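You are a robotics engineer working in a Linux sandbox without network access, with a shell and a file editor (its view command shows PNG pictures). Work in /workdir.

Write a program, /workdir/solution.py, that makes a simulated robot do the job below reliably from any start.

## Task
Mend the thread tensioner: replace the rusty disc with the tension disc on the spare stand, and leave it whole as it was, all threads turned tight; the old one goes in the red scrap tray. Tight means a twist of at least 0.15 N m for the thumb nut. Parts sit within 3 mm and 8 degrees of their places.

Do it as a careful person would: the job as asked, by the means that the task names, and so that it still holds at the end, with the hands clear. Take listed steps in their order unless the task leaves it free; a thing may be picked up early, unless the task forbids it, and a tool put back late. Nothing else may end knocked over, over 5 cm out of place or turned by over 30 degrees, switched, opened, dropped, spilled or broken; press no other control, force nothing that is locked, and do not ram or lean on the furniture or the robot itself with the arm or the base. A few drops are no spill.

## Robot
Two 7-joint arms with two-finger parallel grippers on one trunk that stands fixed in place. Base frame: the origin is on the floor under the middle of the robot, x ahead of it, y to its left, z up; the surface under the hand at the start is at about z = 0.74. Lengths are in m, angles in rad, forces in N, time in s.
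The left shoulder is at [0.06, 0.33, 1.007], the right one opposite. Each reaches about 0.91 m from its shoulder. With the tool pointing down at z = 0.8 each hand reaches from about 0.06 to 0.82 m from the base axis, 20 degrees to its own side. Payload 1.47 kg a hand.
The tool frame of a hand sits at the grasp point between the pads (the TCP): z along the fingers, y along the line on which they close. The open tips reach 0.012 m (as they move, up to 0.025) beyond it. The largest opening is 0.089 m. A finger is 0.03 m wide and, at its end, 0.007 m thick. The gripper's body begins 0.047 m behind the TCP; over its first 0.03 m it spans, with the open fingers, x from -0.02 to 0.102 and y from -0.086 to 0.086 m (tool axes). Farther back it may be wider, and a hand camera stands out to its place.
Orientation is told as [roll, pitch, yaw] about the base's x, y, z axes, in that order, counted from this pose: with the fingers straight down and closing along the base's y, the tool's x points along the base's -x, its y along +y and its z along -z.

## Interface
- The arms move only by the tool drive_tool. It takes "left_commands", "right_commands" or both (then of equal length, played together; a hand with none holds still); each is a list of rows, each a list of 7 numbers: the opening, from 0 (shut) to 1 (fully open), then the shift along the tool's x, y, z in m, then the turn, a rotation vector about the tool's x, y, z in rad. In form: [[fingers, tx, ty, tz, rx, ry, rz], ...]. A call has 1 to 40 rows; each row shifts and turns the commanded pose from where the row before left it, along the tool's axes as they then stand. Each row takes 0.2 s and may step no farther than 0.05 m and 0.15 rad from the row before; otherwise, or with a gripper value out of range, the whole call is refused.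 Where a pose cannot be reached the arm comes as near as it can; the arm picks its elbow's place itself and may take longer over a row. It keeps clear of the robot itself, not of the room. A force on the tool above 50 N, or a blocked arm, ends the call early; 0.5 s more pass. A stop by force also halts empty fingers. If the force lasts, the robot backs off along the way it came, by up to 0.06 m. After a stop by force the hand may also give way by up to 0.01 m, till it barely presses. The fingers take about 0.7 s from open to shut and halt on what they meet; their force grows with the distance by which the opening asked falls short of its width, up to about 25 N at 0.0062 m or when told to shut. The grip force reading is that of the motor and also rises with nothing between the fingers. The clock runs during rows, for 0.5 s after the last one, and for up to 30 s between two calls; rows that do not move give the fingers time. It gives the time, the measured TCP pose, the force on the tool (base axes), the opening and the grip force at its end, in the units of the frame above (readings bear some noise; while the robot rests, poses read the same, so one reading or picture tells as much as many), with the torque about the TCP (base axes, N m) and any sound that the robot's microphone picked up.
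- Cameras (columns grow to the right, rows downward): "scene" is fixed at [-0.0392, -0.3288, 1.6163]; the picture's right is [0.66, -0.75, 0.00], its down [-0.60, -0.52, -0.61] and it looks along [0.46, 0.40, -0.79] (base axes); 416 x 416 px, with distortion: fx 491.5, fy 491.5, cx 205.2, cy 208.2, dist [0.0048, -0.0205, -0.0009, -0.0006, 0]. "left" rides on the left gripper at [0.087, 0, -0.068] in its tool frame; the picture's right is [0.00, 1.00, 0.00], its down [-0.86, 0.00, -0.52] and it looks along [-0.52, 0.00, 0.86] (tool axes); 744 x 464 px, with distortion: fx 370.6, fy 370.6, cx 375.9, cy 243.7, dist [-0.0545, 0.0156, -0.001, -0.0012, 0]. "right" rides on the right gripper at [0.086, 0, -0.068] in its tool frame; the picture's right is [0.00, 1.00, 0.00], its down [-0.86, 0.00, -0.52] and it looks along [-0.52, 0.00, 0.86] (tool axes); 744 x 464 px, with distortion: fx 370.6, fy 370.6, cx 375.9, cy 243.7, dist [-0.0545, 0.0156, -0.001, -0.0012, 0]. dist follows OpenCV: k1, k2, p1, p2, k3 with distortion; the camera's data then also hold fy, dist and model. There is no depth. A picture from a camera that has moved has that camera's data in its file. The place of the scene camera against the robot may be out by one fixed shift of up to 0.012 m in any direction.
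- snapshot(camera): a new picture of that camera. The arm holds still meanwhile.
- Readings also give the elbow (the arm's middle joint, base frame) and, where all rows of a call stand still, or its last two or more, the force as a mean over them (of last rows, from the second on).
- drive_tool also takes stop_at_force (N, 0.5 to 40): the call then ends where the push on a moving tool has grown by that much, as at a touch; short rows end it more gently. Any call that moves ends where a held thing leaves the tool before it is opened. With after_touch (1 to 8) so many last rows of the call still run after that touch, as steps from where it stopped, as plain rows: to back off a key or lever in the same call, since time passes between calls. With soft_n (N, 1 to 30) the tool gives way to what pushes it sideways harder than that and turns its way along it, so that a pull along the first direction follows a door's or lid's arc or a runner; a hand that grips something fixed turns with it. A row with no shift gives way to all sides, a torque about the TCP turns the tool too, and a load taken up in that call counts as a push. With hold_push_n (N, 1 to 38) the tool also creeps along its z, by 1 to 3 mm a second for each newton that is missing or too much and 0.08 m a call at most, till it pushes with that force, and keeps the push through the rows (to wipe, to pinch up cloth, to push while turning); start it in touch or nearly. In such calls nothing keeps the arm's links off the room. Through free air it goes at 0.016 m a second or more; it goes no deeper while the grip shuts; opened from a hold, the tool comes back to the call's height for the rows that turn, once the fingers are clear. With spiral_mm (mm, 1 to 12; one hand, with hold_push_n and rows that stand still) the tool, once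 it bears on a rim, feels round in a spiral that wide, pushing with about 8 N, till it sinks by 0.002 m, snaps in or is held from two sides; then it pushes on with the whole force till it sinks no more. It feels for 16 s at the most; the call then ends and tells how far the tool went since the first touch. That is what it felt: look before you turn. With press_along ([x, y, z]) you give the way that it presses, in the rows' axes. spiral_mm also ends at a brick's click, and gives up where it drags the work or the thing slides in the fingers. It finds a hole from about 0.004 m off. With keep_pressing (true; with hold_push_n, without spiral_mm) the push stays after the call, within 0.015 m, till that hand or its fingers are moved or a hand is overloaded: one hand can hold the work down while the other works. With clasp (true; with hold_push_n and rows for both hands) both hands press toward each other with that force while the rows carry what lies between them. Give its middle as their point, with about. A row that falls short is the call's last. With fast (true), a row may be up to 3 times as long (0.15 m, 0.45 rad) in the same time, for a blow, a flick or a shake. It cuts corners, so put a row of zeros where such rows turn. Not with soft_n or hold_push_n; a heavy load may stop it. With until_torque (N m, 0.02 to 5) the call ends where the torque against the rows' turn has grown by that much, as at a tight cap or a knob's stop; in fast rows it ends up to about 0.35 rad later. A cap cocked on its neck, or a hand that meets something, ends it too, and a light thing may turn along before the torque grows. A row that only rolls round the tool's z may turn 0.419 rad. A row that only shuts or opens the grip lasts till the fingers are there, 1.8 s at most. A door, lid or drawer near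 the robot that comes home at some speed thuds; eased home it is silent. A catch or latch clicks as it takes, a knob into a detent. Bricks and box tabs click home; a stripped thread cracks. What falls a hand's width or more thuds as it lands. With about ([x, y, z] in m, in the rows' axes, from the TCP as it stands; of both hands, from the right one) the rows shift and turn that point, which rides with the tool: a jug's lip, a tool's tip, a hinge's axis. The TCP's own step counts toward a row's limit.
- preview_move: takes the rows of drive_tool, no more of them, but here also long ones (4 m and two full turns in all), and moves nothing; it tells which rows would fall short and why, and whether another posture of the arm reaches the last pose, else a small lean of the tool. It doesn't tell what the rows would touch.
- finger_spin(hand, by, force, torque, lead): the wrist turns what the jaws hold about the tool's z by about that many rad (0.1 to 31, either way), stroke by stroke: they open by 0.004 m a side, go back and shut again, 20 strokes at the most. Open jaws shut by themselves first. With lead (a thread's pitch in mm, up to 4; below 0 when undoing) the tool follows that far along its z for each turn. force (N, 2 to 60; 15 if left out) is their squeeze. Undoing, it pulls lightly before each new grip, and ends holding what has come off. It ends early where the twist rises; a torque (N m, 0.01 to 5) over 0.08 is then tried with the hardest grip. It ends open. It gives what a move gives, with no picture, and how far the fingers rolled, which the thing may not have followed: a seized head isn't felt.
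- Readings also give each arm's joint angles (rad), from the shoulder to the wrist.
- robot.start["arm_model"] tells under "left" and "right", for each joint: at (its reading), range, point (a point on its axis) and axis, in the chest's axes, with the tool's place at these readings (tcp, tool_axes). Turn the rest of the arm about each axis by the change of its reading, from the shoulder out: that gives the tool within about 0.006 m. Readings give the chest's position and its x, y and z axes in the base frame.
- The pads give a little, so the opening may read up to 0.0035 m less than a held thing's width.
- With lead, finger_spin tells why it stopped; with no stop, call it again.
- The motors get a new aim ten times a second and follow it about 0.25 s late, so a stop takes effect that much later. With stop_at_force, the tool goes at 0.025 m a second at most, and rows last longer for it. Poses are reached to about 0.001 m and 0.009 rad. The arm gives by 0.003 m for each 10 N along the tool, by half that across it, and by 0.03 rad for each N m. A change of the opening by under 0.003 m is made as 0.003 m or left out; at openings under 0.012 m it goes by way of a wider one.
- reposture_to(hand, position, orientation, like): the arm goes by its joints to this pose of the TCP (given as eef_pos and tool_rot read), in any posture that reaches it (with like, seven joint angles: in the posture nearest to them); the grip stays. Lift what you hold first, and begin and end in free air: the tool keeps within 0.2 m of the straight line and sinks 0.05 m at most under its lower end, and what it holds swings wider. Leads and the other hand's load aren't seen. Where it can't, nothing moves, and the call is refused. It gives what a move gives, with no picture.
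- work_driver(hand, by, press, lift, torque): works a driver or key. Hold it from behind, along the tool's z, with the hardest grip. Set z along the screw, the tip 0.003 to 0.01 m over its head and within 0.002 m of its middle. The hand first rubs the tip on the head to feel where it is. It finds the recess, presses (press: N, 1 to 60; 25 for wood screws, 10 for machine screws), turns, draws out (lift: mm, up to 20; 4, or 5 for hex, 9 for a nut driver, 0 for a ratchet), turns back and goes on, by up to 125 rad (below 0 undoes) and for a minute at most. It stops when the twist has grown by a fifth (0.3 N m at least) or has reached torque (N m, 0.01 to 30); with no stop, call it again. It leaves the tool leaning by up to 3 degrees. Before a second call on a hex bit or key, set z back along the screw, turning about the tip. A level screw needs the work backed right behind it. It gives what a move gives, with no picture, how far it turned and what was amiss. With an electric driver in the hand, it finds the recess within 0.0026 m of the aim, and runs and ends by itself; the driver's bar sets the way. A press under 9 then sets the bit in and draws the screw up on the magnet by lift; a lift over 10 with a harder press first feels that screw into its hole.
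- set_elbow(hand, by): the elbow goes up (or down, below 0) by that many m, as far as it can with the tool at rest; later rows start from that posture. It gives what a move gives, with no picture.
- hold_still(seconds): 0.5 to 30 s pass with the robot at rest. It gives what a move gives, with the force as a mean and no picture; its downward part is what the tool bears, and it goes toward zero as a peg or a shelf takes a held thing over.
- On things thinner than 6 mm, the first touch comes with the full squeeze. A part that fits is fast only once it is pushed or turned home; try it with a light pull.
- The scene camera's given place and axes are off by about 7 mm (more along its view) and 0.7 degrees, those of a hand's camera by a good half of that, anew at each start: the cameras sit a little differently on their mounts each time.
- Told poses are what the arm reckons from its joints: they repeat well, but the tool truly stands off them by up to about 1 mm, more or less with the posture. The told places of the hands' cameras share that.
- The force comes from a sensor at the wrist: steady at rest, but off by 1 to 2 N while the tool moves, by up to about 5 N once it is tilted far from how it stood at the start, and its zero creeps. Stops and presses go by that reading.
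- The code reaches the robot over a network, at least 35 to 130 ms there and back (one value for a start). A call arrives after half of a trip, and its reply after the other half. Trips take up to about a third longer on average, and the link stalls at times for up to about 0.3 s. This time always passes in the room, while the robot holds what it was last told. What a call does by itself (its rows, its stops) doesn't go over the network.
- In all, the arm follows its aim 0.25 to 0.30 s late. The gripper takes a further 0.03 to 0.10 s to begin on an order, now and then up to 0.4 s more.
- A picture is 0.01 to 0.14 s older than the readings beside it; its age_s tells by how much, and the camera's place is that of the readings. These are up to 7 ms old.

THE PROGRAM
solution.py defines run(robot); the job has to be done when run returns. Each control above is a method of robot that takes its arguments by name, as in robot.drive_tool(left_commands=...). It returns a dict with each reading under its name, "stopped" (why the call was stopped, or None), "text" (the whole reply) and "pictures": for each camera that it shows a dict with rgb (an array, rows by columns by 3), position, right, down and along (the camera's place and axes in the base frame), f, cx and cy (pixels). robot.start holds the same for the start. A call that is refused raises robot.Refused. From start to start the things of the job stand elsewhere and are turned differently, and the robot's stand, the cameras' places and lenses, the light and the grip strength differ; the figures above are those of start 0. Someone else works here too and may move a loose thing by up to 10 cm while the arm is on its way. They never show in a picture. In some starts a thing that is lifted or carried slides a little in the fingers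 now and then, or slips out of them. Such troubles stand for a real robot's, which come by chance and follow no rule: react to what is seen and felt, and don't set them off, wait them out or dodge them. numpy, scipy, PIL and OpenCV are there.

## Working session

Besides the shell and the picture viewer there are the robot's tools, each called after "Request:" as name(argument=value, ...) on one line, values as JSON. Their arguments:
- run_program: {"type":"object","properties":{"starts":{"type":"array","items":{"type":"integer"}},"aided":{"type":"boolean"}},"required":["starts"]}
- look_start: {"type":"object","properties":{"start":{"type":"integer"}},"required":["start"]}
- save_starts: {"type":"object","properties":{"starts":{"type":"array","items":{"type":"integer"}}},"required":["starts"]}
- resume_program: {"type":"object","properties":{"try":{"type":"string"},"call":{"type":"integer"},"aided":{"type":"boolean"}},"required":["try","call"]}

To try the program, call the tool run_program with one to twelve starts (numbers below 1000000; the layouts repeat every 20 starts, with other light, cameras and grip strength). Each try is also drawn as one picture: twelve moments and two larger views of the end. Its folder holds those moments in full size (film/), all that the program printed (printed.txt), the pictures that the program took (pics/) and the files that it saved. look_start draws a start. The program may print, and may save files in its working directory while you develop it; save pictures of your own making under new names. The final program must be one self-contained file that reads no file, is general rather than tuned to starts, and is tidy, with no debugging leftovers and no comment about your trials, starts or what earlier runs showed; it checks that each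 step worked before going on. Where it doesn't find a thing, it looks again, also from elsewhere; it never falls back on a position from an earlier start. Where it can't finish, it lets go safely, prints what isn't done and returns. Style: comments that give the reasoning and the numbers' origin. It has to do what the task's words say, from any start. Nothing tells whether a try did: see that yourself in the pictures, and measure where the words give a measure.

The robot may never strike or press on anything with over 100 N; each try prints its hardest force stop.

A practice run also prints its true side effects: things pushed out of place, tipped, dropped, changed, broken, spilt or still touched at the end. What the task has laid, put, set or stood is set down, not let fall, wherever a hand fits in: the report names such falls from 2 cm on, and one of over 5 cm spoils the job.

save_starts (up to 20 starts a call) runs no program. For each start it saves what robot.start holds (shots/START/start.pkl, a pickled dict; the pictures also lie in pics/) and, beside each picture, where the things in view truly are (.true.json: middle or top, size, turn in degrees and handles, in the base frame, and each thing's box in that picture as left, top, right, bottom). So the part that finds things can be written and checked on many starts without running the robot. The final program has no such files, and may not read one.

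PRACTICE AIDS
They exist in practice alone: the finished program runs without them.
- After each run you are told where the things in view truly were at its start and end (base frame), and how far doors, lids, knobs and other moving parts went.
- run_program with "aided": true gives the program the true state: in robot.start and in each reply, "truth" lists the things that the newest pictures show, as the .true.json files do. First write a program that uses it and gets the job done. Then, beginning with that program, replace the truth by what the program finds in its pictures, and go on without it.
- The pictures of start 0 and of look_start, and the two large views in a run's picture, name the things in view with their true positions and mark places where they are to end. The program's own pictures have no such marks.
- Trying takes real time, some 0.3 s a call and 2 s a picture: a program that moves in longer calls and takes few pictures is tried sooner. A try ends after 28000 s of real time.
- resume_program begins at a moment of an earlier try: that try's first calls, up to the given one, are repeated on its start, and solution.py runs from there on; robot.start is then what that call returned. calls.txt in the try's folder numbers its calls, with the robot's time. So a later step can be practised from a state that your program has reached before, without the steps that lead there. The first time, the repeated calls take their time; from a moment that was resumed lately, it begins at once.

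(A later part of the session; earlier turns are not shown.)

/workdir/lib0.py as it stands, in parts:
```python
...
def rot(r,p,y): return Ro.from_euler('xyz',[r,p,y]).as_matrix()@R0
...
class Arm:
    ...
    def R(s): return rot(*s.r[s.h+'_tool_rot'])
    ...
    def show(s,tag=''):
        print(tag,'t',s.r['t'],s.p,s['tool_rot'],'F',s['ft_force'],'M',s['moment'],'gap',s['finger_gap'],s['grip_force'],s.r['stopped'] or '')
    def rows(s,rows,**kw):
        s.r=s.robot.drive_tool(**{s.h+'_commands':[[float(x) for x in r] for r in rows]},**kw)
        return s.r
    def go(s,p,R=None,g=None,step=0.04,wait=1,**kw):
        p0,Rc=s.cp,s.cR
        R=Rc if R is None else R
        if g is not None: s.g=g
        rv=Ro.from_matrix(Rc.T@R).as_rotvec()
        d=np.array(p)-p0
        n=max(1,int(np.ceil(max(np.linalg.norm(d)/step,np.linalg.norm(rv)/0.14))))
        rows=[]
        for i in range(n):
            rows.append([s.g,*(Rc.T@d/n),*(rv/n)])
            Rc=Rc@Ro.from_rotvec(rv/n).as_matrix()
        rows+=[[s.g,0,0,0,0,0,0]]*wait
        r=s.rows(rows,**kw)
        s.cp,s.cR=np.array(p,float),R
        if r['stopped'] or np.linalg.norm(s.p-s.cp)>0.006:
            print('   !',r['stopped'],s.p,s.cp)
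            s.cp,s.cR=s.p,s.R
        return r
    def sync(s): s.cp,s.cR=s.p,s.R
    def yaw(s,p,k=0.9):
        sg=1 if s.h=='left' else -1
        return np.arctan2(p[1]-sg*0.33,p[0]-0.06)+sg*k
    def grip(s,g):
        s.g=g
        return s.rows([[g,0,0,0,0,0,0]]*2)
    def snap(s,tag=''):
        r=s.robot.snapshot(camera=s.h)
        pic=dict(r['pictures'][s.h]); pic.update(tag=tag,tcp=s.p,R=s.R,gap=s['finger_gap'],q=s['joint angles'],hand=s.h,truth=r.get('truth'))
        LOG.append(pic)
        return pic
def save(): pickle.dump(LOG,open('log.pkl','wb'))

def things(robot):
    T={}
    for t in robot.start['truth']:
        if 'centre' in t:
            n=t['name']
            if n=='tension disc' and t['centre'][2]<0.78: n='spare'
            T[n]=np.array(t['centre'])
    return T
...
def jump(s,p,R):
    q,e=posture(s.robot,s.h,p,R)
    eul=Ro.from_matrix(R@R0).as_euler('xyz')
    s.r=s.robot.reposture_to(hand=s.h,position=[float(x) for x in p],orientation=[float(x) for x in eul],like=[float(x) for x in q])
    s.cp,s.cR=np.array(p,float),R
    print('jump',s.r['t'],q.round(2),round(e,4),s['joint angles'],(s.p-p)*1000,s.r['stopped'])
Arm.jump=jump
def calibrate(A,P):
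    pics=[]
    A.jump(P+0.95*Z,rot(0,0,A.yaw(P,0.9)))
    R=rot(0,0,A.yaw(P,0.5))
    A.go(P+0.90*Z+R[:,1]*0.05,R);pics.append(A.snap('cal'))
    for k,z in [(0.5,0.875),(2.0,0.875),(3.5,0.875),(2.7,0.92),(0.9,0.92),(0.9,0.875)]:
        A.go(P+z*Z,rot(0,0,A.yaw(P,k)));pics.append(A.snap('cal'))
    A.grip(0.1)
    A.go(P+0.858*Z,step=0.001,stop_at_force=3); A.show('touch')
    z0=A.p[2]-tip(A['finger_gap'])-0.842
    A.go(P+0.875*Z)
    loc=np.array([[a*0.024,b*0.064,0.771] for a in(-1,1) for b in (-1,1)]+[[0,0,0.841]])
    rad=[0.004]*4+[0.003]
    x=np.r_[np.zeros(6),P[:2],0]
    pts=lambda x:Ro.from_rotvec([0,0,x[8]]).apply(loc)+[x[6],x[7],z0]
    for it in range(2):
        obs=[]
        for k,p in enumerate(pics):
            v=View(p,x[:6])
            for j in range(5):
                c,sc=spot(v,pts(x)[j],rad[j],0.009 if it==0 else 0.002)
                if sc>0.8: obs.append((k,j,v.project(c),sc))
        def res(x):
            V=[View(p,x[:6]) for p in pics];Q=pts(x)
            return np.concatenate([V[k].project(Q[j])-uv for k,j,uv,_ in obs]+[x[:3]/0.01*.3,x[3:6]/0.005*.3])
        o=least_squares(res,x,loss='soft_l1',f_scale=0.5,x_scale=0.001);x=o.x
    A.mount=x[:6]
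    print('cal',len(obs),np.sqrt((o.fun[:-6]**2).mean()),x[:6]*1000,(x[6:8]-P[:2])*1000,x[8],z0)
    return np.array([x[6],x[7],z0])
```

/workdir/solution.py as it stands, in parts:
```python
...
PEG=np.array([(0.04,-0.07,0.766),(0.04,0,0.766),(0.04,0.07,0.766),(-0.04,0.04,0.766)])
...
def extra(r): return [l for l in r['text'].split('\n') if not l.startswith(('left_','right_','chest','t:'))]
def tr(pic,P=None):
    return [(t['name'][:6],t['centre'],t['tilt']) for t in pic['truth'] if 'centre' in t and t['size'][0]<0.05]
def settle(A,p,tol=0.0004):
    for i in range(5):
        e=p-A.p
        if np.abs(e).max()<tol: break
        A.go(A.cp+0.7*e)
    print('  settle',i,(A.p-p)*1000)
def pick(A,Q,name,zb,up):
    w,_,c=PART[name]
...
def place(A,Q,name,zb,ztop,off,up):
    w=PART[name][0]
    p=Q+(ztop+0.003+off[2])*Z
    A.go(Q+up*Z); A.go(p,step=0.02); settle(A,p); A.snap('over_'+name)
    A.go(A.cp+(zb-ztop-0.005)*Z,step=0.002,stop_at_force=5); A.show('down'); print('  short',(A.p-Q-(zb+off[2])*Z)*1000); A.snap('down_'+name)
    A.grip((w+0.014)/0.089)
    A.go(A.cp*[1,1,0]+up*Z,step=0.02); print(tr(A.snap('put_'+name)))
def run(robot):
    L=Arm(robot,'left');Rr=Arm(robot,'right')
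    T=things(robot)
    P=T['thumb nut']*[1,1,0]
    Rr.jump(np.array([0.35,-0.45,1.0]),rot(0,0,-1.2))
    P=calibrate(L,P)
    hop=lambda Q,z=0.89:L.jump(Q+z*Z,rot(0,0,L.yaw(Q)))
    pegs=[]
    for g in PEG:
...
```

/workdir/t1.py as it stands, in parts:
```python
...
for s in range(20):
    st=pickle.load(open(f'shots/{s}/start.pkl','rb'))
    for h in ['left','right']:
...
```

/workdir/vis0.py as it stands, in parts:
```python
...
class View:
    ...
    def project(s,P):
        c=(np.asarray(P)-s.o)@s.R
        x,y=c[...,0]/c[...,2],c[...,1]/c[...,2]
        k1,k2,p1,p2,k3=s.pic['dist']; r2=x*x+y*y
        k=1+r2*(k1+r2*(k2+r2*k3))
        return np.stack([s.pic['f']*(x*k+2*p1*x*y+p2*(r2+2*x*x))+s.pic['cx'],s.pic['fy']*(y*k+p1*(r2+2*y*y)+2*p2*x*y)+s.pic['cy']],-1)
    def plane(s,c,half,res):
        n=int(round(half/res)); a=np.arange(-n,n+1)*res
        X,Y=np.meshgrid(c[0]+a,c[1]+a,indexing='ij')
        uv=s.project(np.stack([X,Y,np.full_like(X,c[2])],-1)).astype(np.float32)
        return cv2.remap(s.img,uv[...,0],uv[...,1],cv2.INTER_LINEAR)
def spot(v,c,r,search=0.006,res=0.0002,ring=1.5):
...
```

```bash
cd /workdir; cat > show.py <<'E'
import cv2,numpy as np,pickle,sys
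L=pickle.load(open(sys.argv[1]+'/log.pkl','rb'))
pre=tuple(sys.argv[2].split(','))
ims=[]
for i,p in enumerate(L):
    if p['tag'].startswith(pre):
        im=cv2.resize(p['rgb'][200:420,265:495,::-1],None,fx=1.4,fy=1.4,interpolation=cv2.INTER_CUBIC)
        im=np.clip(im*1.5,0,255).astype(np.uint8)
        cv2.putText(im,f"{i} {p['tag']}",(3,14),0,0.5,(0,255,255),1); ims.append(im)
n=5
while len(ims)%n: ims.append(ims[0]*0)
cv2.imwrite('pics/a.png',np.vstack([np.hstack(ims[i:i+n]) for i in range(0,len(ims),n)]))
E
python3 show.py runs/006_start15 held,over
```

```text
(no output)
```

View /workdir/pics/a.png

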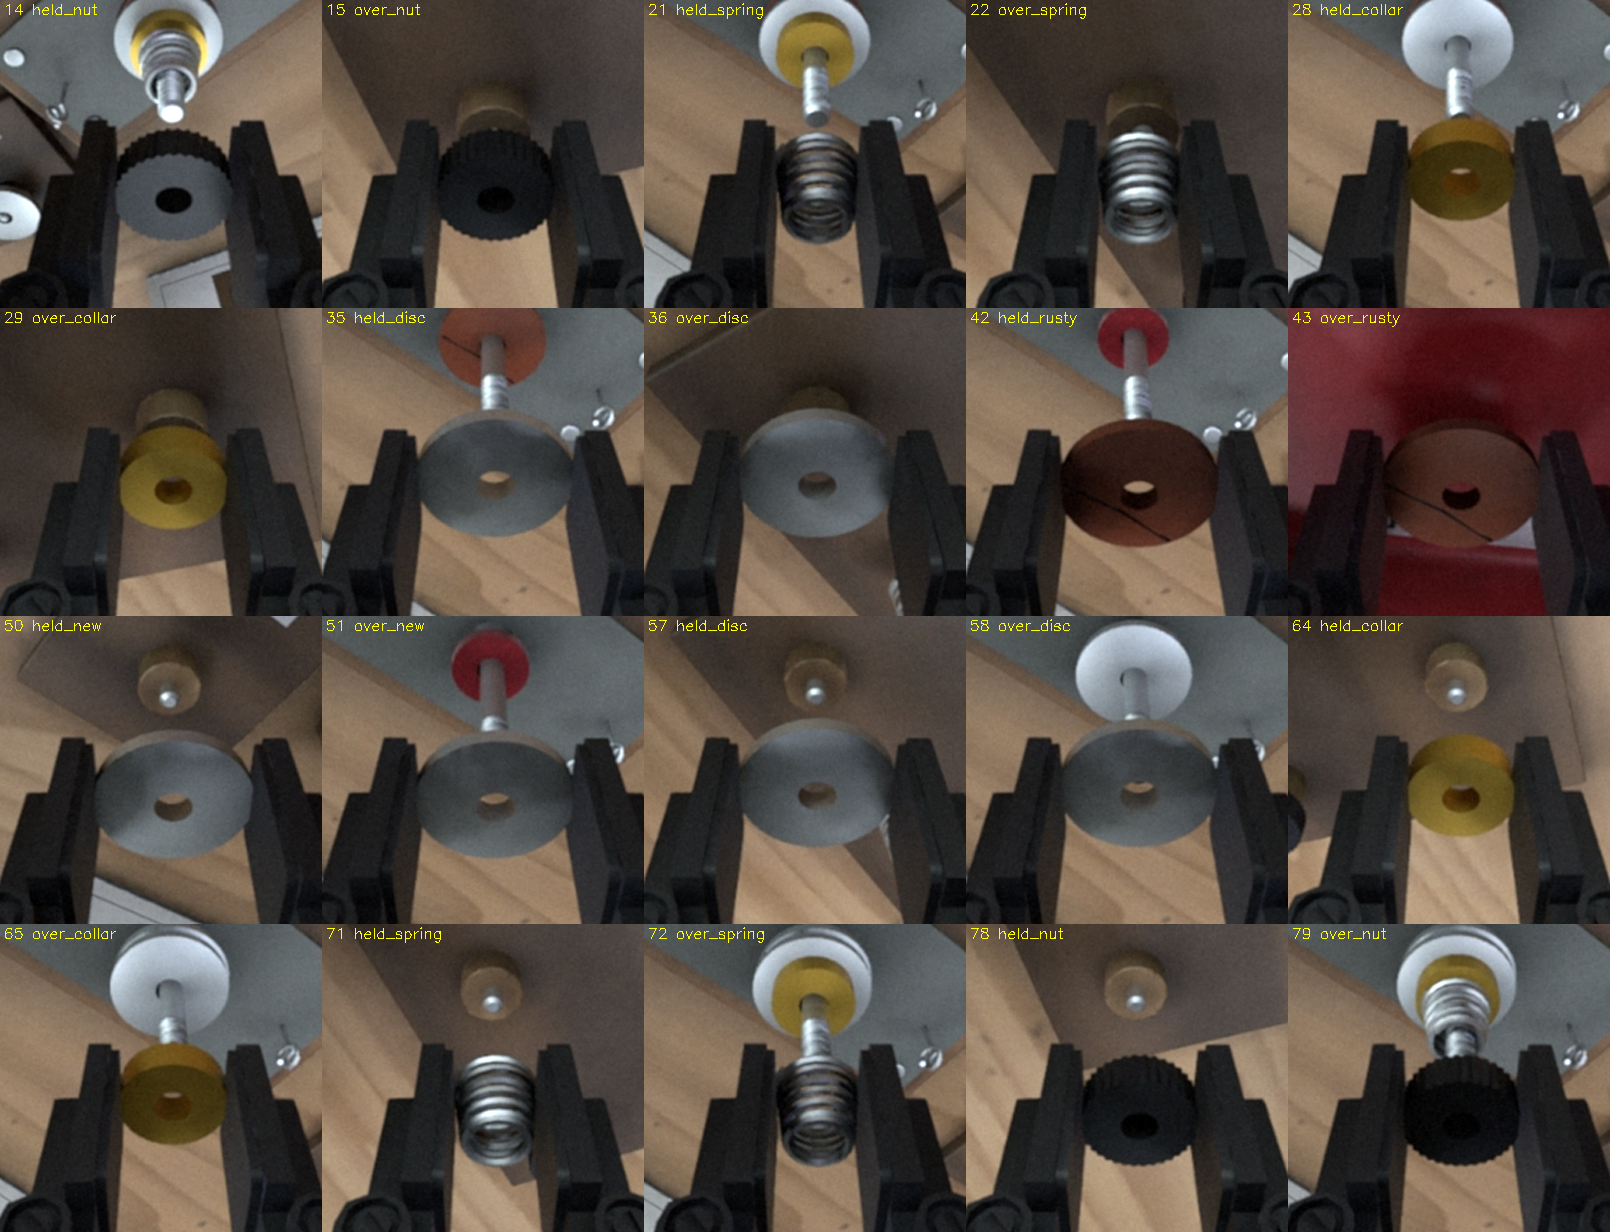

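```bash
cd /workdir; cat > t5.py <<'E'
from vis0 import *
L=pickle.load(open('runs/006_start15/log.pkl','rb'))
mount=np.array([-5.621,-5.1042,-0.5985,-3.1464,0.0016,-3.2641])/1000
def tip(gap): return 0.025-0.0516+np.sqrt(0.0516**2-((gap-0.021)/2)**2)
a=np.linspace(0,2*np.pi,60)
def crop(i,circs,k=5,box=(310,250,140,140),gain=2.2):
    p=L[i];v=View(p,mount);x,y,w,h=box
    im=np.clip(cv2.resize(p['rgb'][y:y+h,x:x+w,::-1],None,fx=k/2,fy=k/2,interpolation=cv2.INTER_CUBIC).astype(float)*gain,0,255).astype(np.uint8)
    for r,z in circs:
        P=p['tcp']+np.stack([r*np.cos(a),r*np.sin(a),a*0+z],1)@p['R'].T
        for u in (v.project(P)-[x,y]+.5)*k/2-.5: cv2.circle(im,tuple(int(round(t)) for t in u),0,(0,255,0),-1)
    cv2.putText(im,f"{i} {p['tag']}",(3,14),0,0.5,(0,255,255),1)
    return im
zb=tip(0.028)+0.002
nut=[(0.014,zb-0.013),(0.014,zb-0.003),(0.004,zb-0.013)]
zb=tip(0.026)+0.002
col=[(0.013,zb),(0.013,zb-0.008),(0.0048,zb-0.008)]
zb=tip(0.038)+0.0018
d=[(0.019,zb),(0.019,zb-0.006),(0.0048,zb-0.006)]
zb=tip(0.022)+0.002
sp=[(0.011,zb),(0.008,zb-0.02)]
ims=[crop(14,nut),crop(78,nut),crop(79,nut),crop(80,nut),crop(28,col),crop(65,col),crop(66,col),crop(35,d),crop(58,d),crop(21,sp),crop(72,sp),crop(15,nut)]
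cv2.imwrite('pics/a.png',np.vstack([np.hstack(ims[i:i+4]) for i in (0,4,8)]))
E
python3 t5.py
```

```text
(no output)
```

View /workdir/pics/a.png

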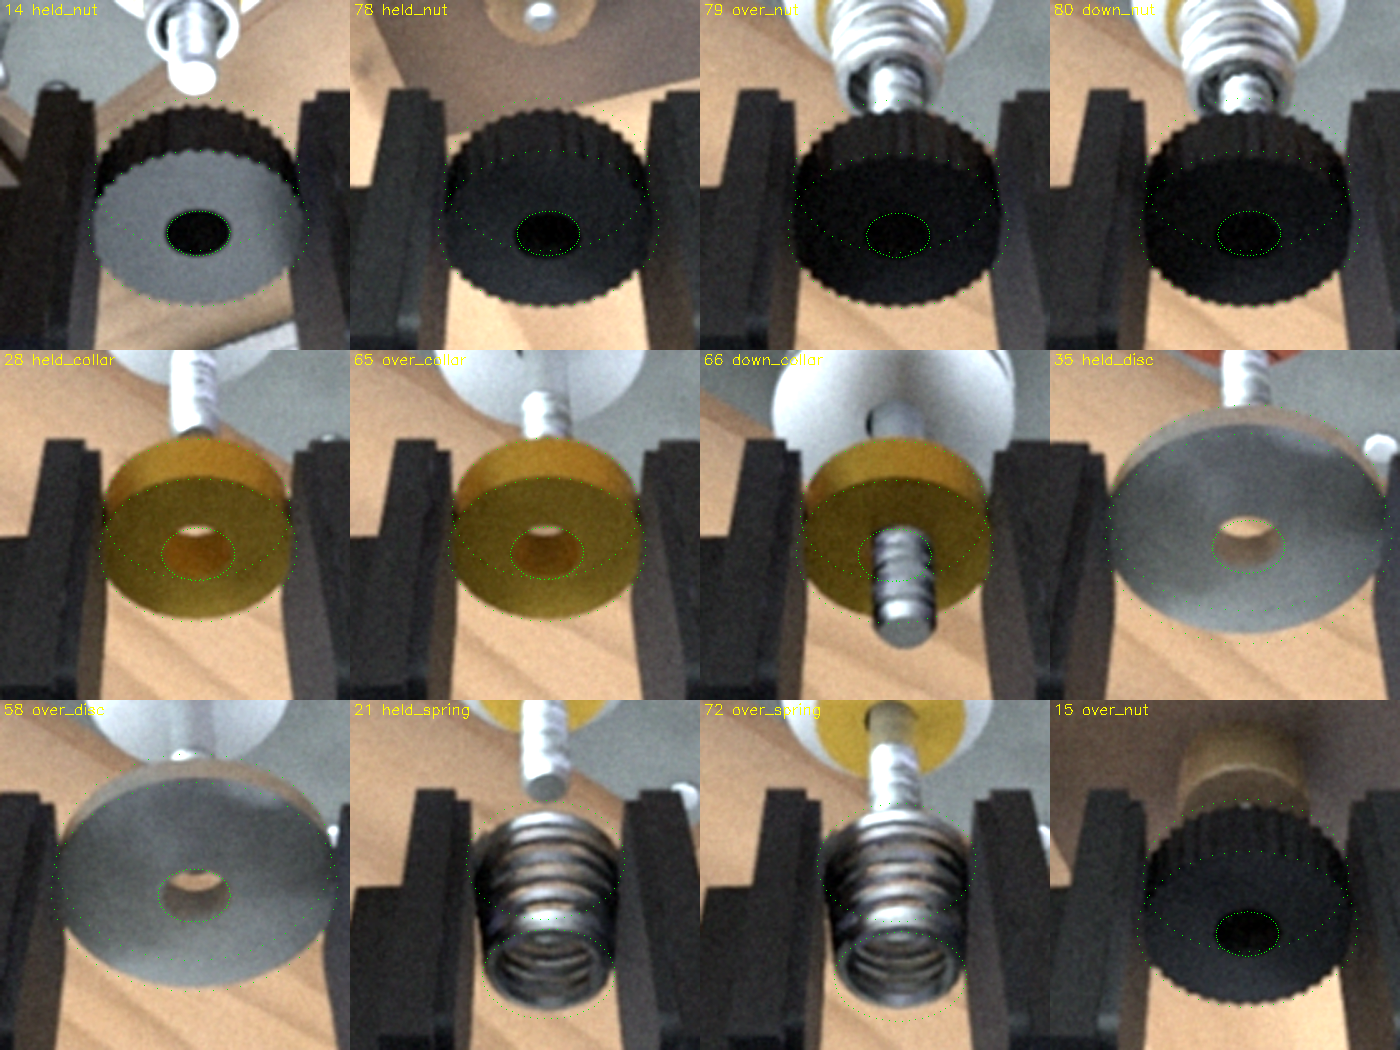

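```bash
cd /workdir; cat > t6.py <<'E'
from vis0 import *
from scipy.ndimage import map_coordinates
L=pickle.load(open('runs/006_start15/log.pkl','rb'))
mount=np.array([-5.621,-5.1042,-0.5985,-3.1464,0.0016,-3.2641])/1000
P=np.array([0.53037,0.2088,0.0002])
def edges(v,c,r,A,angs,span=0.002):
    d=np.cos(angs)[:,None]*A[0]+np.sin(angs)[:,None]*A[1]
    t=np.arange(-span,span,0.00005)
    uv=v.project(c+d[:,None]*(r+t)[None,:,None]).astype(np.float32)
    im=cv2.remap(v.img,uv[...,0],uv[...,1],cv2.INTER_CUBIC)
    im=cv2.GaussianBlur(im,(0,0),sigmaX=4,sigmaY=1.0)
    g=np.linalg.norm(np.gradient(im,axis=1),axis=2)
    return r+t[g.argmax(1)]
def fit(v,c,r,A,angs):
    rr=edges(v,c,r,A,angs)
    o=least_squares(lambda x:x[0]*np.cos(angs)+x[1]*np.sin(angs)+x[2]-rr,[0,0,r],loss='cauchy',f_scale=0.0002)
    return o.x*1000
E3=np.eye(3);full=np.linspace(0,2*np.pi,120)
for i,p in enumerate(L):
    v=View(p,mount)
    if p['tag']=='cal': print(i,'nut top',fit(v,P+[0,0,0.842],0.014,E3,full),'disc',fit(v,P+[0,0,0.801],0.019,E3,full))
    if p['tag']=='spare': print(i,'spare',fit(v,np.array([0.5686,0.0598,0.7672]),0.019,E3,full))
    if p['tag'] in('pre_disc','at_disc') and i<40: print(i,p['tag'],fit(v,P+[0,0,0.801],0.019,E3,full))
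    if p['tag'] in('pre_collar','at_collar') and i<40: print(i,p['tag'],fit(v,P+[0,0,0.809],0.013,E3,full))
    if p['tag'] in('pre_rusty','at_rusty') and i<45: print(i,p['tag'],fit(v,P+[0,0,0.795],0.019,E3,full))
E
python3 t6.py; cat > t7.py <<'E'
from vis0 import *
for s in [0,1,8]:
    L=pickle.load(open(f'runs/004_start{s}/log.pkl','rb'));T=pickle.load(open(f'runs/004_start{s}/T.pkl','rb'))
    P=T['thumb nut']*[1,1,0];mount=pickle.load(open(f'runs/004_start{s}/mount.pkl','rb'))
    cal=[p for p in L if p['tag']=='cal' or (p['tag'],p['hand'])==('survey','left')]
    pts=np.array([P+[a*0.024,b*0.064,0.771] for a in(-1,1) for b in (-1,1)]+[P+[0,0,0.841]])
    rad=[0.004]*4+[0.003];obs=[]
    for k,p in enumerate(cal):
        v=View(p,mount)
        for j in range(5):
            c,sc=spot(v,pts[j],rad[j],0.003)
            if sc>0.8: obs.append((k,j,v.project(c),sc))
    def res(x,obs=obs):
        V=[View(dict(p,f=p['f']*(1+x[21]),fy=p['f']*(1+x[21])),x[:6]) for p in cal]
        return np.concatenate([V[k].project(x[6+3*j:9+3*j])-uv for k,j,uv,_ in obs]+[x[:3]/0.01*.3,x[3:6]/0.005*.3])
    o=least_squares(res,np.r_[mount,pts.ravel(),0],loss='soft_l1',f_scale=0.5,x_scale=0.001)
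    print(s,np.sqrt((o.fun[:-6]**2).mean()),o.x[:6]*1000,'df',o.x[21],(o.x[6:21].reshape(-1,3)-P)[[0,3,4]].ravel()*1000)
E
python3 t7.py
```

```text
0 nut top [-1.0221  0.6632 13.6712] disc [-1.0411  0.7814 18.9491]
1 nut top [-0.7131  0.1563 13.6195] disc [-0.8623 -0.0075 18.8809]
2 nut top [ 0.155  -0.2796 13.6536] disc [ 0.2233 -0.4972 18.8725]
3 nut top [ 0.8643  0.595  13.5633] disc [ 1.0695  0.5838 18.8699]
4 nut top [ 0.5015 -0.114  13.6729] disc [ 0.618  -0.3337 18.9089]
5 nut top [-0.3966  0.0965 13.6303] disc [-0.3658 -0.0335 19.0014]
6 nut top [-0.9164 -0.4427 13.6306] disc [-0.8729 -0.5493 18.8788]
25 pre_collar [-0.0858  0.2527 12.93  ]
26 at_collar [-0.6675 -0.2094 12.8737]
32 pre_disc [-0.5749 -0.4189 18.8945]
33 at_disc [-1.4842 -0.6329 18.7164]
39 pre_rusty [-0.6109 -0.3966 18.8208]
40 at_rusty [-1.1067 -0.6335 18.6426]
46 spare [-0.043   0.2405 18.9334]
0 0.35489776600162315 [ 2.456  -2.4018 -0.1691 -1.858   0.5006 -7.402 ] df 0.005026282239426455 [-24.4323 -64.1783 770.4691  23.8761  62.7094 770.5256  -0.1059  -0.4858 840.4785]
1 0.34823959877520505 [-6.7042 -1.6888  8.4381  0.3524  1.6458 -3.8819] df -0.000708994562007106 [-25.4447 -65.7411 772.1674  23.2292  61.8431 772.0595  -0.9173  -1.6661 842.2943]
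8 0.23701505548673368 [ 3.1627  5.0354 -1.5041  1.2375 -4.0124  0.6897] df 0.0018797374954096198 [-23.9595 -63.9166 771.2455  23.6473  63.7845 771.1237  -0.1102   0.1818 841.6192]
```

```bash
cd /workdir; sed -i 's/0.064,0.771\] for a/0.064,0.7721] for a/; s/\[\[0,0,0.841\]\])/[[0,0,0.8421]])/' lib0.py
python3 - <<'E'
s=open('/workdir/exp.py').read()
s=s[:s.index('def run(robot)')]
s=s.replace("    print('  settle',i,(A.p-p)*1000)\n","")
open('/workdir/lib1.py','w').write(s)
s=open('/workdir/lib0.py').read()
s=s.replace("    print('jump'","    if e>1e-3 or s.r['stopped']: print('jump'").replace("print('   !',r['stopped'],s.p,s.cp)","if 'stop_at_force' not in kw: print('   !',r['stopped'],s.p,s.cp)").replace("s.r['stopped'] or '')","(s.r['stopped'] or '').replace('the force on the tool changed by as much as was asked','TOUCH').split('; the commanded')[0])")
open('/workdir/lib0.py','w').write(s)
E
cat > exp.py <<'E'
def touch(L,Q,z,tag):
    L.go(Q+(z+0.035)*Z,g=0.05); L.grip(0.05)
    L.go(Q+(z+0.02)*Z,step=0.001,stop_at_force=3)
    print('touch',tag,round((L.p[2]-tip(L['finger_gap'])-Q[2])*1000,2),L['ft_force'])
    L.go(Q+0.885*Z)
def run(robot):
    L=Arm(robot,'left');Rr=Arm(robot,'right')
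    T=things(robot)
    P=T['thumb nut']*[1,1,0]
    Rr.jump(np.array([0.35,-0.45,1.0]),rot(0,0,-1.2))
    P=calibrate(L,P)
    hop=lambda Q,z=0.89,k=0.9:L.jump(Q+z*Z,rot(0,0,L.yaw(Q,k)))
    p=P+(0.831+tip(0.028))*Z
    L.go(P+0.875*Z,g=0.45)
    for k in [0.9,2.47,4.04,0.9]:
        L.go(p,rot(0,0,L.yaw(P,k)),g=0.45); settle(L,p)
        L.r=robot.hold_still(seconds=1); f0=np.array(L['ft_force'])
        L.grip(0); L.r=robot.hold_still(seconds=1)
        print('centre',k,L.R.T@(L.p-p)*1000,L.R.T@(L['ft_force']-f0),L['tool_rot']); L.grip(0.45)
    L.grip(0)
    for i in range(4):
        L.r=robot.finger_spin(hand='left',by=-31,force=20,lead=-1.25); L.show('spin'); print(extra(L.r))
        if L['finger_gap']<0.03: break
    L.sync(); L.g=0
    L.go(L.cp+0.02*Z,step=0.004); L.snap('held_nut')
    off=np.array([0,0,0.002+tip(0.028)])
    Q=P+[0,0.25,0]+PEG[1]*[1,1,0]
    hop(Q); L.go(Q+0.82*Z); v=View(L.snap('peg'),L.mount)
    c,sc=spot(v,Q+0.767*Z,0.003,0.005,ring=1.8); print('peg',(c-Q)*1000,sc); Q=c-0.767*Z
    place(L,Q,'nut',0.761,0.768,off,0.83); L.go(L.cp*[1,1,0]+0.89*Z)
    touch(L,Q+[0,0.07,0],0.768,'pin'); touch(L,Q+[-0.07,-0.03,0],0.748,'board')
    hop(P); touch(L,P,0.842,'post'); touch(L,P+[-0.024,-0.064,0],0.772,'screw')
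    hop(Q,k=2.47); p=Q+(0.761+off[2])*Z
    L.go(p,g=0.47); settle(L,p); L.grip(0); L.show('g1'); L.grip(0.47)
    L.go(p,rot(0,0,L.yaw(Q))); settle(L,p); L.grip(0); L.show('g2')
    L.go(L.cp*[1,1,0]+0.89*Z); print(tr(L.snap('held_nut'))[-2:],L.p)
    hop(P)
    for d in [(0,0),(.7,0),(-.7,0),(1.4,0),(-1.4,0),(0,.7),(0,-.7),(0,1.4),(0,-1.4)]:
        p=P+(0.845+off[2])*Z+L.cR[:,:2]@d/1000; L.go(p); settle(L,p); a=L.R.T@(L.p-P)*1000
        L.go(L.cp-0.012*Z,step=0.001,stop_at_force=8)
        print('try',d,a[:2],(L.R.T@(L.p-P)*1000)[:2],'z',round((L.p-P-off)[2]*1000,1),L.R.T@L['ft_force'],[t for t in tr(L.snap('down_nut')) if t[0]=='thumb '])
        L.go(L.cp*[1,1,0]+p[2]*Z)
    p=P+(0.845+off[2])*Z+L.cR[:,:2]@[2.2,0]/1000; L.go(p); settle(L,p)
    L.go(L.cp-0.012*Z,step=0.001,stop_at_force=3); L.show('rim')
    L.rows([[0,0,0,0,0,0,0]]*3,hold_push_n=8,spiral_mm=4); L.show('spiral'); print(extra(L.r),(L.R.T@(L.p-P)*1000)[:2],'z',round((L.p-P-off)[2]*1000,1),[t for t in tr(L.snap('down_nut')) if t[0]=='thumb '])
    for i in range(4):
        L.r=robot.finger_spin(hand='left',by=31,force=20,lead=1.25,torque=0.25); L.show('spin'); print(extra(L.r))
        print([t for t in tr(L.snap('down_nut')) if t[0]=='thumb '])
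        if L.r['stopped']: break
    L.sync(); L.g=0.5
    L.go(L.cp+0.05*Z); print(tr(L.snap('end')))
    save()
E
cat vis0.py lib0.py lib1.py exp.py > solution.py
```

```text
(no output)
```

Request:
run_program(starts=[0], aided=true)

```text
start 0: the program ran to its end; ended at 547 s after 184 calls; force stops 0; side effects: none; picture: runs/007_start0/film.png
truly, at the start (base frame, m): tension disc middle [0.584, -0.088, 0.764], turned -65.0 degrees; tension disc middle [0.48, 0.11, 0.798], turned -90.0 degrees; brass collar middle [0.48, 0.11, 0.805], turned -90.0 degrees; cone spring middle [0.48, 0.11, 0.819], turned -90.0 degrees; thumb nut middle [0.48, 0.11, 0.835], turned -90.0 degrees; rusty disc middle [0.48, 0.11, 0.792], turned -90.0 degrees; red scrap tray top [0.345, -0.193, 0.744], turned -85.0 degrees; scrap tray middle [0.345, -0.193, 0.755], turned -85.0 degrees; spare stand middle [0.575, -0.092, 0.754], turned -65.0 degrees; peg board middle [0.48, 0.36, 0.754], turned -90.0 degrees
truly, at the end (base frame, m): tension disc middle [0.584, -0.088, 0.764], turned -65.0 degrees; tension disc middle [0.48, 0.11, 0.798], turned -90.0 degrees; brass collar middle [0.48, 0.11, 0.805], turned -90.0 degrees; cone spring middle [0.48, 0.11, 0.819], turned -90.0 degrees; thumb nut middle [0.48, 0.11, 0.835], turned 76.0 degrees; rusty disc middle [0.48, 0.11, 0.792], turned -90.0 degrees; red scrap tray top [0.345, -0.193, 0.744], turned -85.0 degrees; leaflet middle [0.701, 0.223, 0.873], turned -99.0 degrees; spare stand middle [0.575, -0.092, 0.754], turned -65.0 degrees; peg board middle [0.48, 0.36, 0.754], turned -90.0 degrees; scrap tray middle [0.345, -0.193, 0.755], turned -85.0 degrees
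081  0.3332 -0.3013] [('thumb ', [0.48, 0.109, 0.848], 1)]
try (-0.7, 0) [-0.4148 -3.3398] [-0.8118 -4.1591] z 841.5 [ 0.1724 -0.1452 -0.6994] [('thumb ', [0.482, 0.109, 0.849], 1)]
try (1.4, 0) [ 1.5642 -4.1038] [ 1.6256 -1.998 ] z 841.1 [ 0.6504  0.5067 -0.101 ] [('thumb ', [0.48, 0.109, 0.848], 1)]
try (-1.4, 0) [-1.2573 -3.1666] [-1.4205 -3.7718] z 841.3 [ 0.7511 -0.2169 -0.6991] [('thumb ', [0.482, 0.11, 0.849], 1)]
try (0, 0.7) [ 0.1651 -2.4272] [ 2.5288 -1.3665] z 835.5 [ 3.7679  0.8891 -4.9943] [('thumb ', [0.48, 0.11, 0.843], 0)]
try (0, -0.7) [ 0.5585 -4.5501] [ 0.6603 -2.5344] z 840.8 [ 0.7419  0.5472 -0.1011] [('thumb ', [0.481, 0.109, 0.848], 0)]
try (0, 1.4) [ 0.2982 -1.4952] [ 0.6433 -4.4523] z 835.6 [ 2.3218 -1.0785 -4.1936] [('thumb ', [0.48, 0.11, 0.843], 0)]
try (0, -1.4) [ 0.1013 -4.7498] [ 0.04   -3.3569] z 841.2 [ 0.4167  0.2935 -0.2006] [('thumb ', [0.482, 0.108, 0.848], 0)]
rim t 388.1 [0.4782 0.1083 0.8676] [-0.002, 0.0, 0.417] F [-0.7, 0.1, 0.1] M [0.02, -0.11, 0.0] gap 0.0266 25.0 stopped in row 7 (left hand): TOUCH
spiral t 390.9 [0.4786 0.1094 0.8622] [-0.004, -0.002, 0.417] F [0.6, 0.0, 0.6] M [-0.04, -0.08, 0.02] gap 0.0266 24.9 stopped in row 3 (left hand): it sank and bears again, or is held from two sides
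["left joints allow a turn about the tool's z of: [0.873, -5.411]", 'the left tool went since the first touch: [-0.0001, 0.0011, -0.0053]', 'stopped in row 3 (left hand): it sank and bears again, or is held from two sides; the commanded pose is now the measured one'] [-0.7784 -2.9185] z 835.4 [('thumb ', [0.48, 0.11, 0.843], 0)]
spin t 451.1 [0.4798 0.1098 0.8587] [-0.003, -0.002, -0.11] F [-0.3, -0.3, 0.1] M [0.03, -0.04, 0.01] gap 0.041 0.0 
['fingers rolled: 16.232', 'strokes: 6']
[('thumb ', [0.48, 0.11, 0.84], 0)]
spin t 510.7 [0.4791 0.1095 0.8552] [0.002, 0.014, -0.113] F [0.2, 0.2, 0.2] M [-0.04, 0.03, 0.01] gap 0.041 0.0 
['fingers rolled: 15.708', 'strokes: 6']
[('thumb ', [0.48, 0.11, 0.836], 0)]
spin t 545.5 [0.4799 0.1102 0.8536] [0.012, 0.007, 1.072] F [0.0, 0.1, 0.4] M [-0.01, 0.0, 0.01] gap 0.041 0.1 the twist at the wrist rose to the torque asked for
['fingers rolled: 5.428', 'strokes: 4', 'stopped: the twist at the wrist rose to the torque asked for']
[('thumb ', [0.48, 0.11, 0.835], 0)]
[('tensio', [0.584, -0.088, 0.764], 0), ('tensio', [0.48, 0.11, 0.798], 0), ('brass ', [0.48, 0.11, 0.805], 0), ('cone s', [0.48, 0.11, 0.819], 0), ('thumb ', [0.48, 0.11, 0.835], 0), ('rusty ', [0.48, 0.11, 0.792], 0)]
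```

```bash
cd /workdir; head -28 runs/007_start0/printed.txt | cut -c1-200
```

```text
touch t 24.2 [0.4805 0.1099 0.8665] [-0.002, -0.005, 0.415] F [-0.6, -0.1, 0.7] M [0.02, -0.08, 0.01] gap 0.0086 0.1 stopped in row 12 (left hand): TOUCH
cal 31 0.37100680312360457 [-2.9299 -3.3203 -0.6449 -1.6483  0.2832 -8.8243] [-0.3198 -0.7021] -0.005695759332975811 -0.00012616518928576514
centre 0.9 [-0.3015  0.6343 -0.0452] [ 1.0323  1.6584 -1.8879] [0.003, 0.007, 0.416]
centre 2.47 [ 0.0865 -0.201  -0.1466] [ 0.1602 -0.3618 -0.6029] [0.007, -0.002, 1.986]
centre 4.04 [-0.2267 -0.4308 -0.2426] [-0.3766 -0.3858 -0.0966] [-0.002, -0.007, -2.724]
centre 0.9 [-0.76    0.4288 -0.2482] [ 1.3428  1.9208 -1.381 ] [0.005, 0.007, 0.422]
spin t 140.3 [0.4795 0.1097 0.8594] [0.0, -0.015, -0.808] F [-0.5, 0.2, 0.1] M [-0.03, -0.07, 0.0] gap 0.0418 0.0 
['fingers rolled: -17.628', 'strokes: 6']
spin t 213.5 [0.4789 0.1107 0.8628] [0.009, -0.014, -0.977] F [-0.8, 0.1, 0.2] M [-0.01, -0.13, 0.0] gap 0.041 0.2 
['fingers rolled: -15.533', 'strokes: 6']
spin t 243.8 [0.4792 0.1105 0.8698] [0.012, -0.017, -0.977] F [-0.6, 0.0, 0.1] M [0.0, -0.1, 0.0] gap 0.0274 25.1 it has come off its thread and is still held
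['fingers rolled: -6.283', 'strokes: 3', 'stopped: it has come off its thread and is still held']
peg [  0.1298  -0.4212 767.    ] 0.79773086
down t 257.7 [0.5201 0.3588 0.7886] [-0.002, 0.0, 0.965] F [-0.7, -0.3, 0.5] M [0.04, -0.09, 0.0] gap 0.0274 24.8 stopped in row 8 (left hand): TOUCH
  short [ 0.29   -0.0767  0.845 ]
[('tensio', [0.584, -0.088, 0.764], 0), ('tensio', [0.48, 0.11, 0.798], 0), ('brass ', [0.48, 0.11, 0.805], 0), ('cone s', [0.48, 0.11, 0.819], 0), ('thumb ', [0.521, 0.359, 0.768], 0), ('rusty ', [0.
touch pin 766.27 [-0.6, 0.1, 0.5]
touch board 749.17 [-0.7, 0.0, 0.1]
touch post 841.77 [-0.3, 0.5, 0.6]
   ! None [0.4619 0.0486 0.8173] [0.4557 0.0453 0.8069]
touch screw 793.74 [-2.7, 1.8, 5.2]
g1 t 296.3 [0.5203 0.3592 0.7888] [0.004, 0.002, 2.531] F [-0.3, -1.2, 2.5] M [0.05, -0.09, 0.01] gap 0.0274 25.2 
g2 t 306.9 [0.5193 0.3587 0.7871] [0.0, 0.0, 0.963] F [-0.7, -0.5, 0.1] M [0.07, -0.09, 0.01] gap 0.0266 25.0 
[('thumb ', [0.521, 0.36, 0.871], 0), ('rusty ', [0.48, 0.11, 0.792], 0)] [0.5199 0.3587 0.8907]
try (0, 0) [ 0.0725 -3.4541] [ 0.143  -3.8432] z 840.9 [ 1.1377  0.3942 -0.1016] [('thumb ', [0.481, 0.109, 0.848], 1)]
try (0.7, 0) [ 0.9346 -4.1631] [ 0.6407 -3.7301] z 840.4 [ 0.5081  0.3332 -0.3013] [('thumb ', [0.48, 0.109, 0.848], 1)]
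try (-0.7, 0) [-0.4148 -3.3398] [-0.8118 -4.1591] z 841.5 [ 0.1724 -0.1452 -0.6994] [('thumb ', [0.482, 0.109, 0.849], 1)]
try (1.4, 0) [ 1.5642 -4.1038] [ 1.6256 -1.998 ] z 841.1 [ 0.6504  0.5067 -0.101 ] [('thumb ', [0.48, 0.109, 0.848], 1)]
```

```bash
cd /workdir; cat > t8.py <<'E'
from vis0 import *
rows=[]
for s in [1,15,9,19]:
    st=pickle.load(open(f'shots/{s}/start.pkl','rb'))
    v=View(st['pictures']['left'])
    im=v.plane([0.5,0.2,0.75],0.42,0.002)[85:335]
    ok=im.sum(2)>0
    lg=np.log(cv2.GaussianBlur(im,(0,0),0.8)+4)
    wood=np.median(lg[:170][ok[:170]],0); d=lg-wood
    print(s,np.exp(wood))
    grey=np.clip((d[...,2]-d[...,0])/0.8,0,1); dark=np.clip(-d[...,0]/1.0,0,1); red=np.clip((d[...,0]-d[...,1])/0.8,0,1)
    rows.append(np.hstack([im[...,::-1]]+[np.repeat(x[...,None]*255,3,2) for x in (grey,dark,red)]))
cv2.imwrite('pics/a.png',np.vstack(rows).astype(np.uint8))
E
python3 t8.py
```

```text
1 [175.6406 133.4898 100.3368]
15 [81.4797 71.4783 61.6144]
9 [97.5634 79.1756 63.7807]
19 [116.2146  91.5649  69.4737]
```

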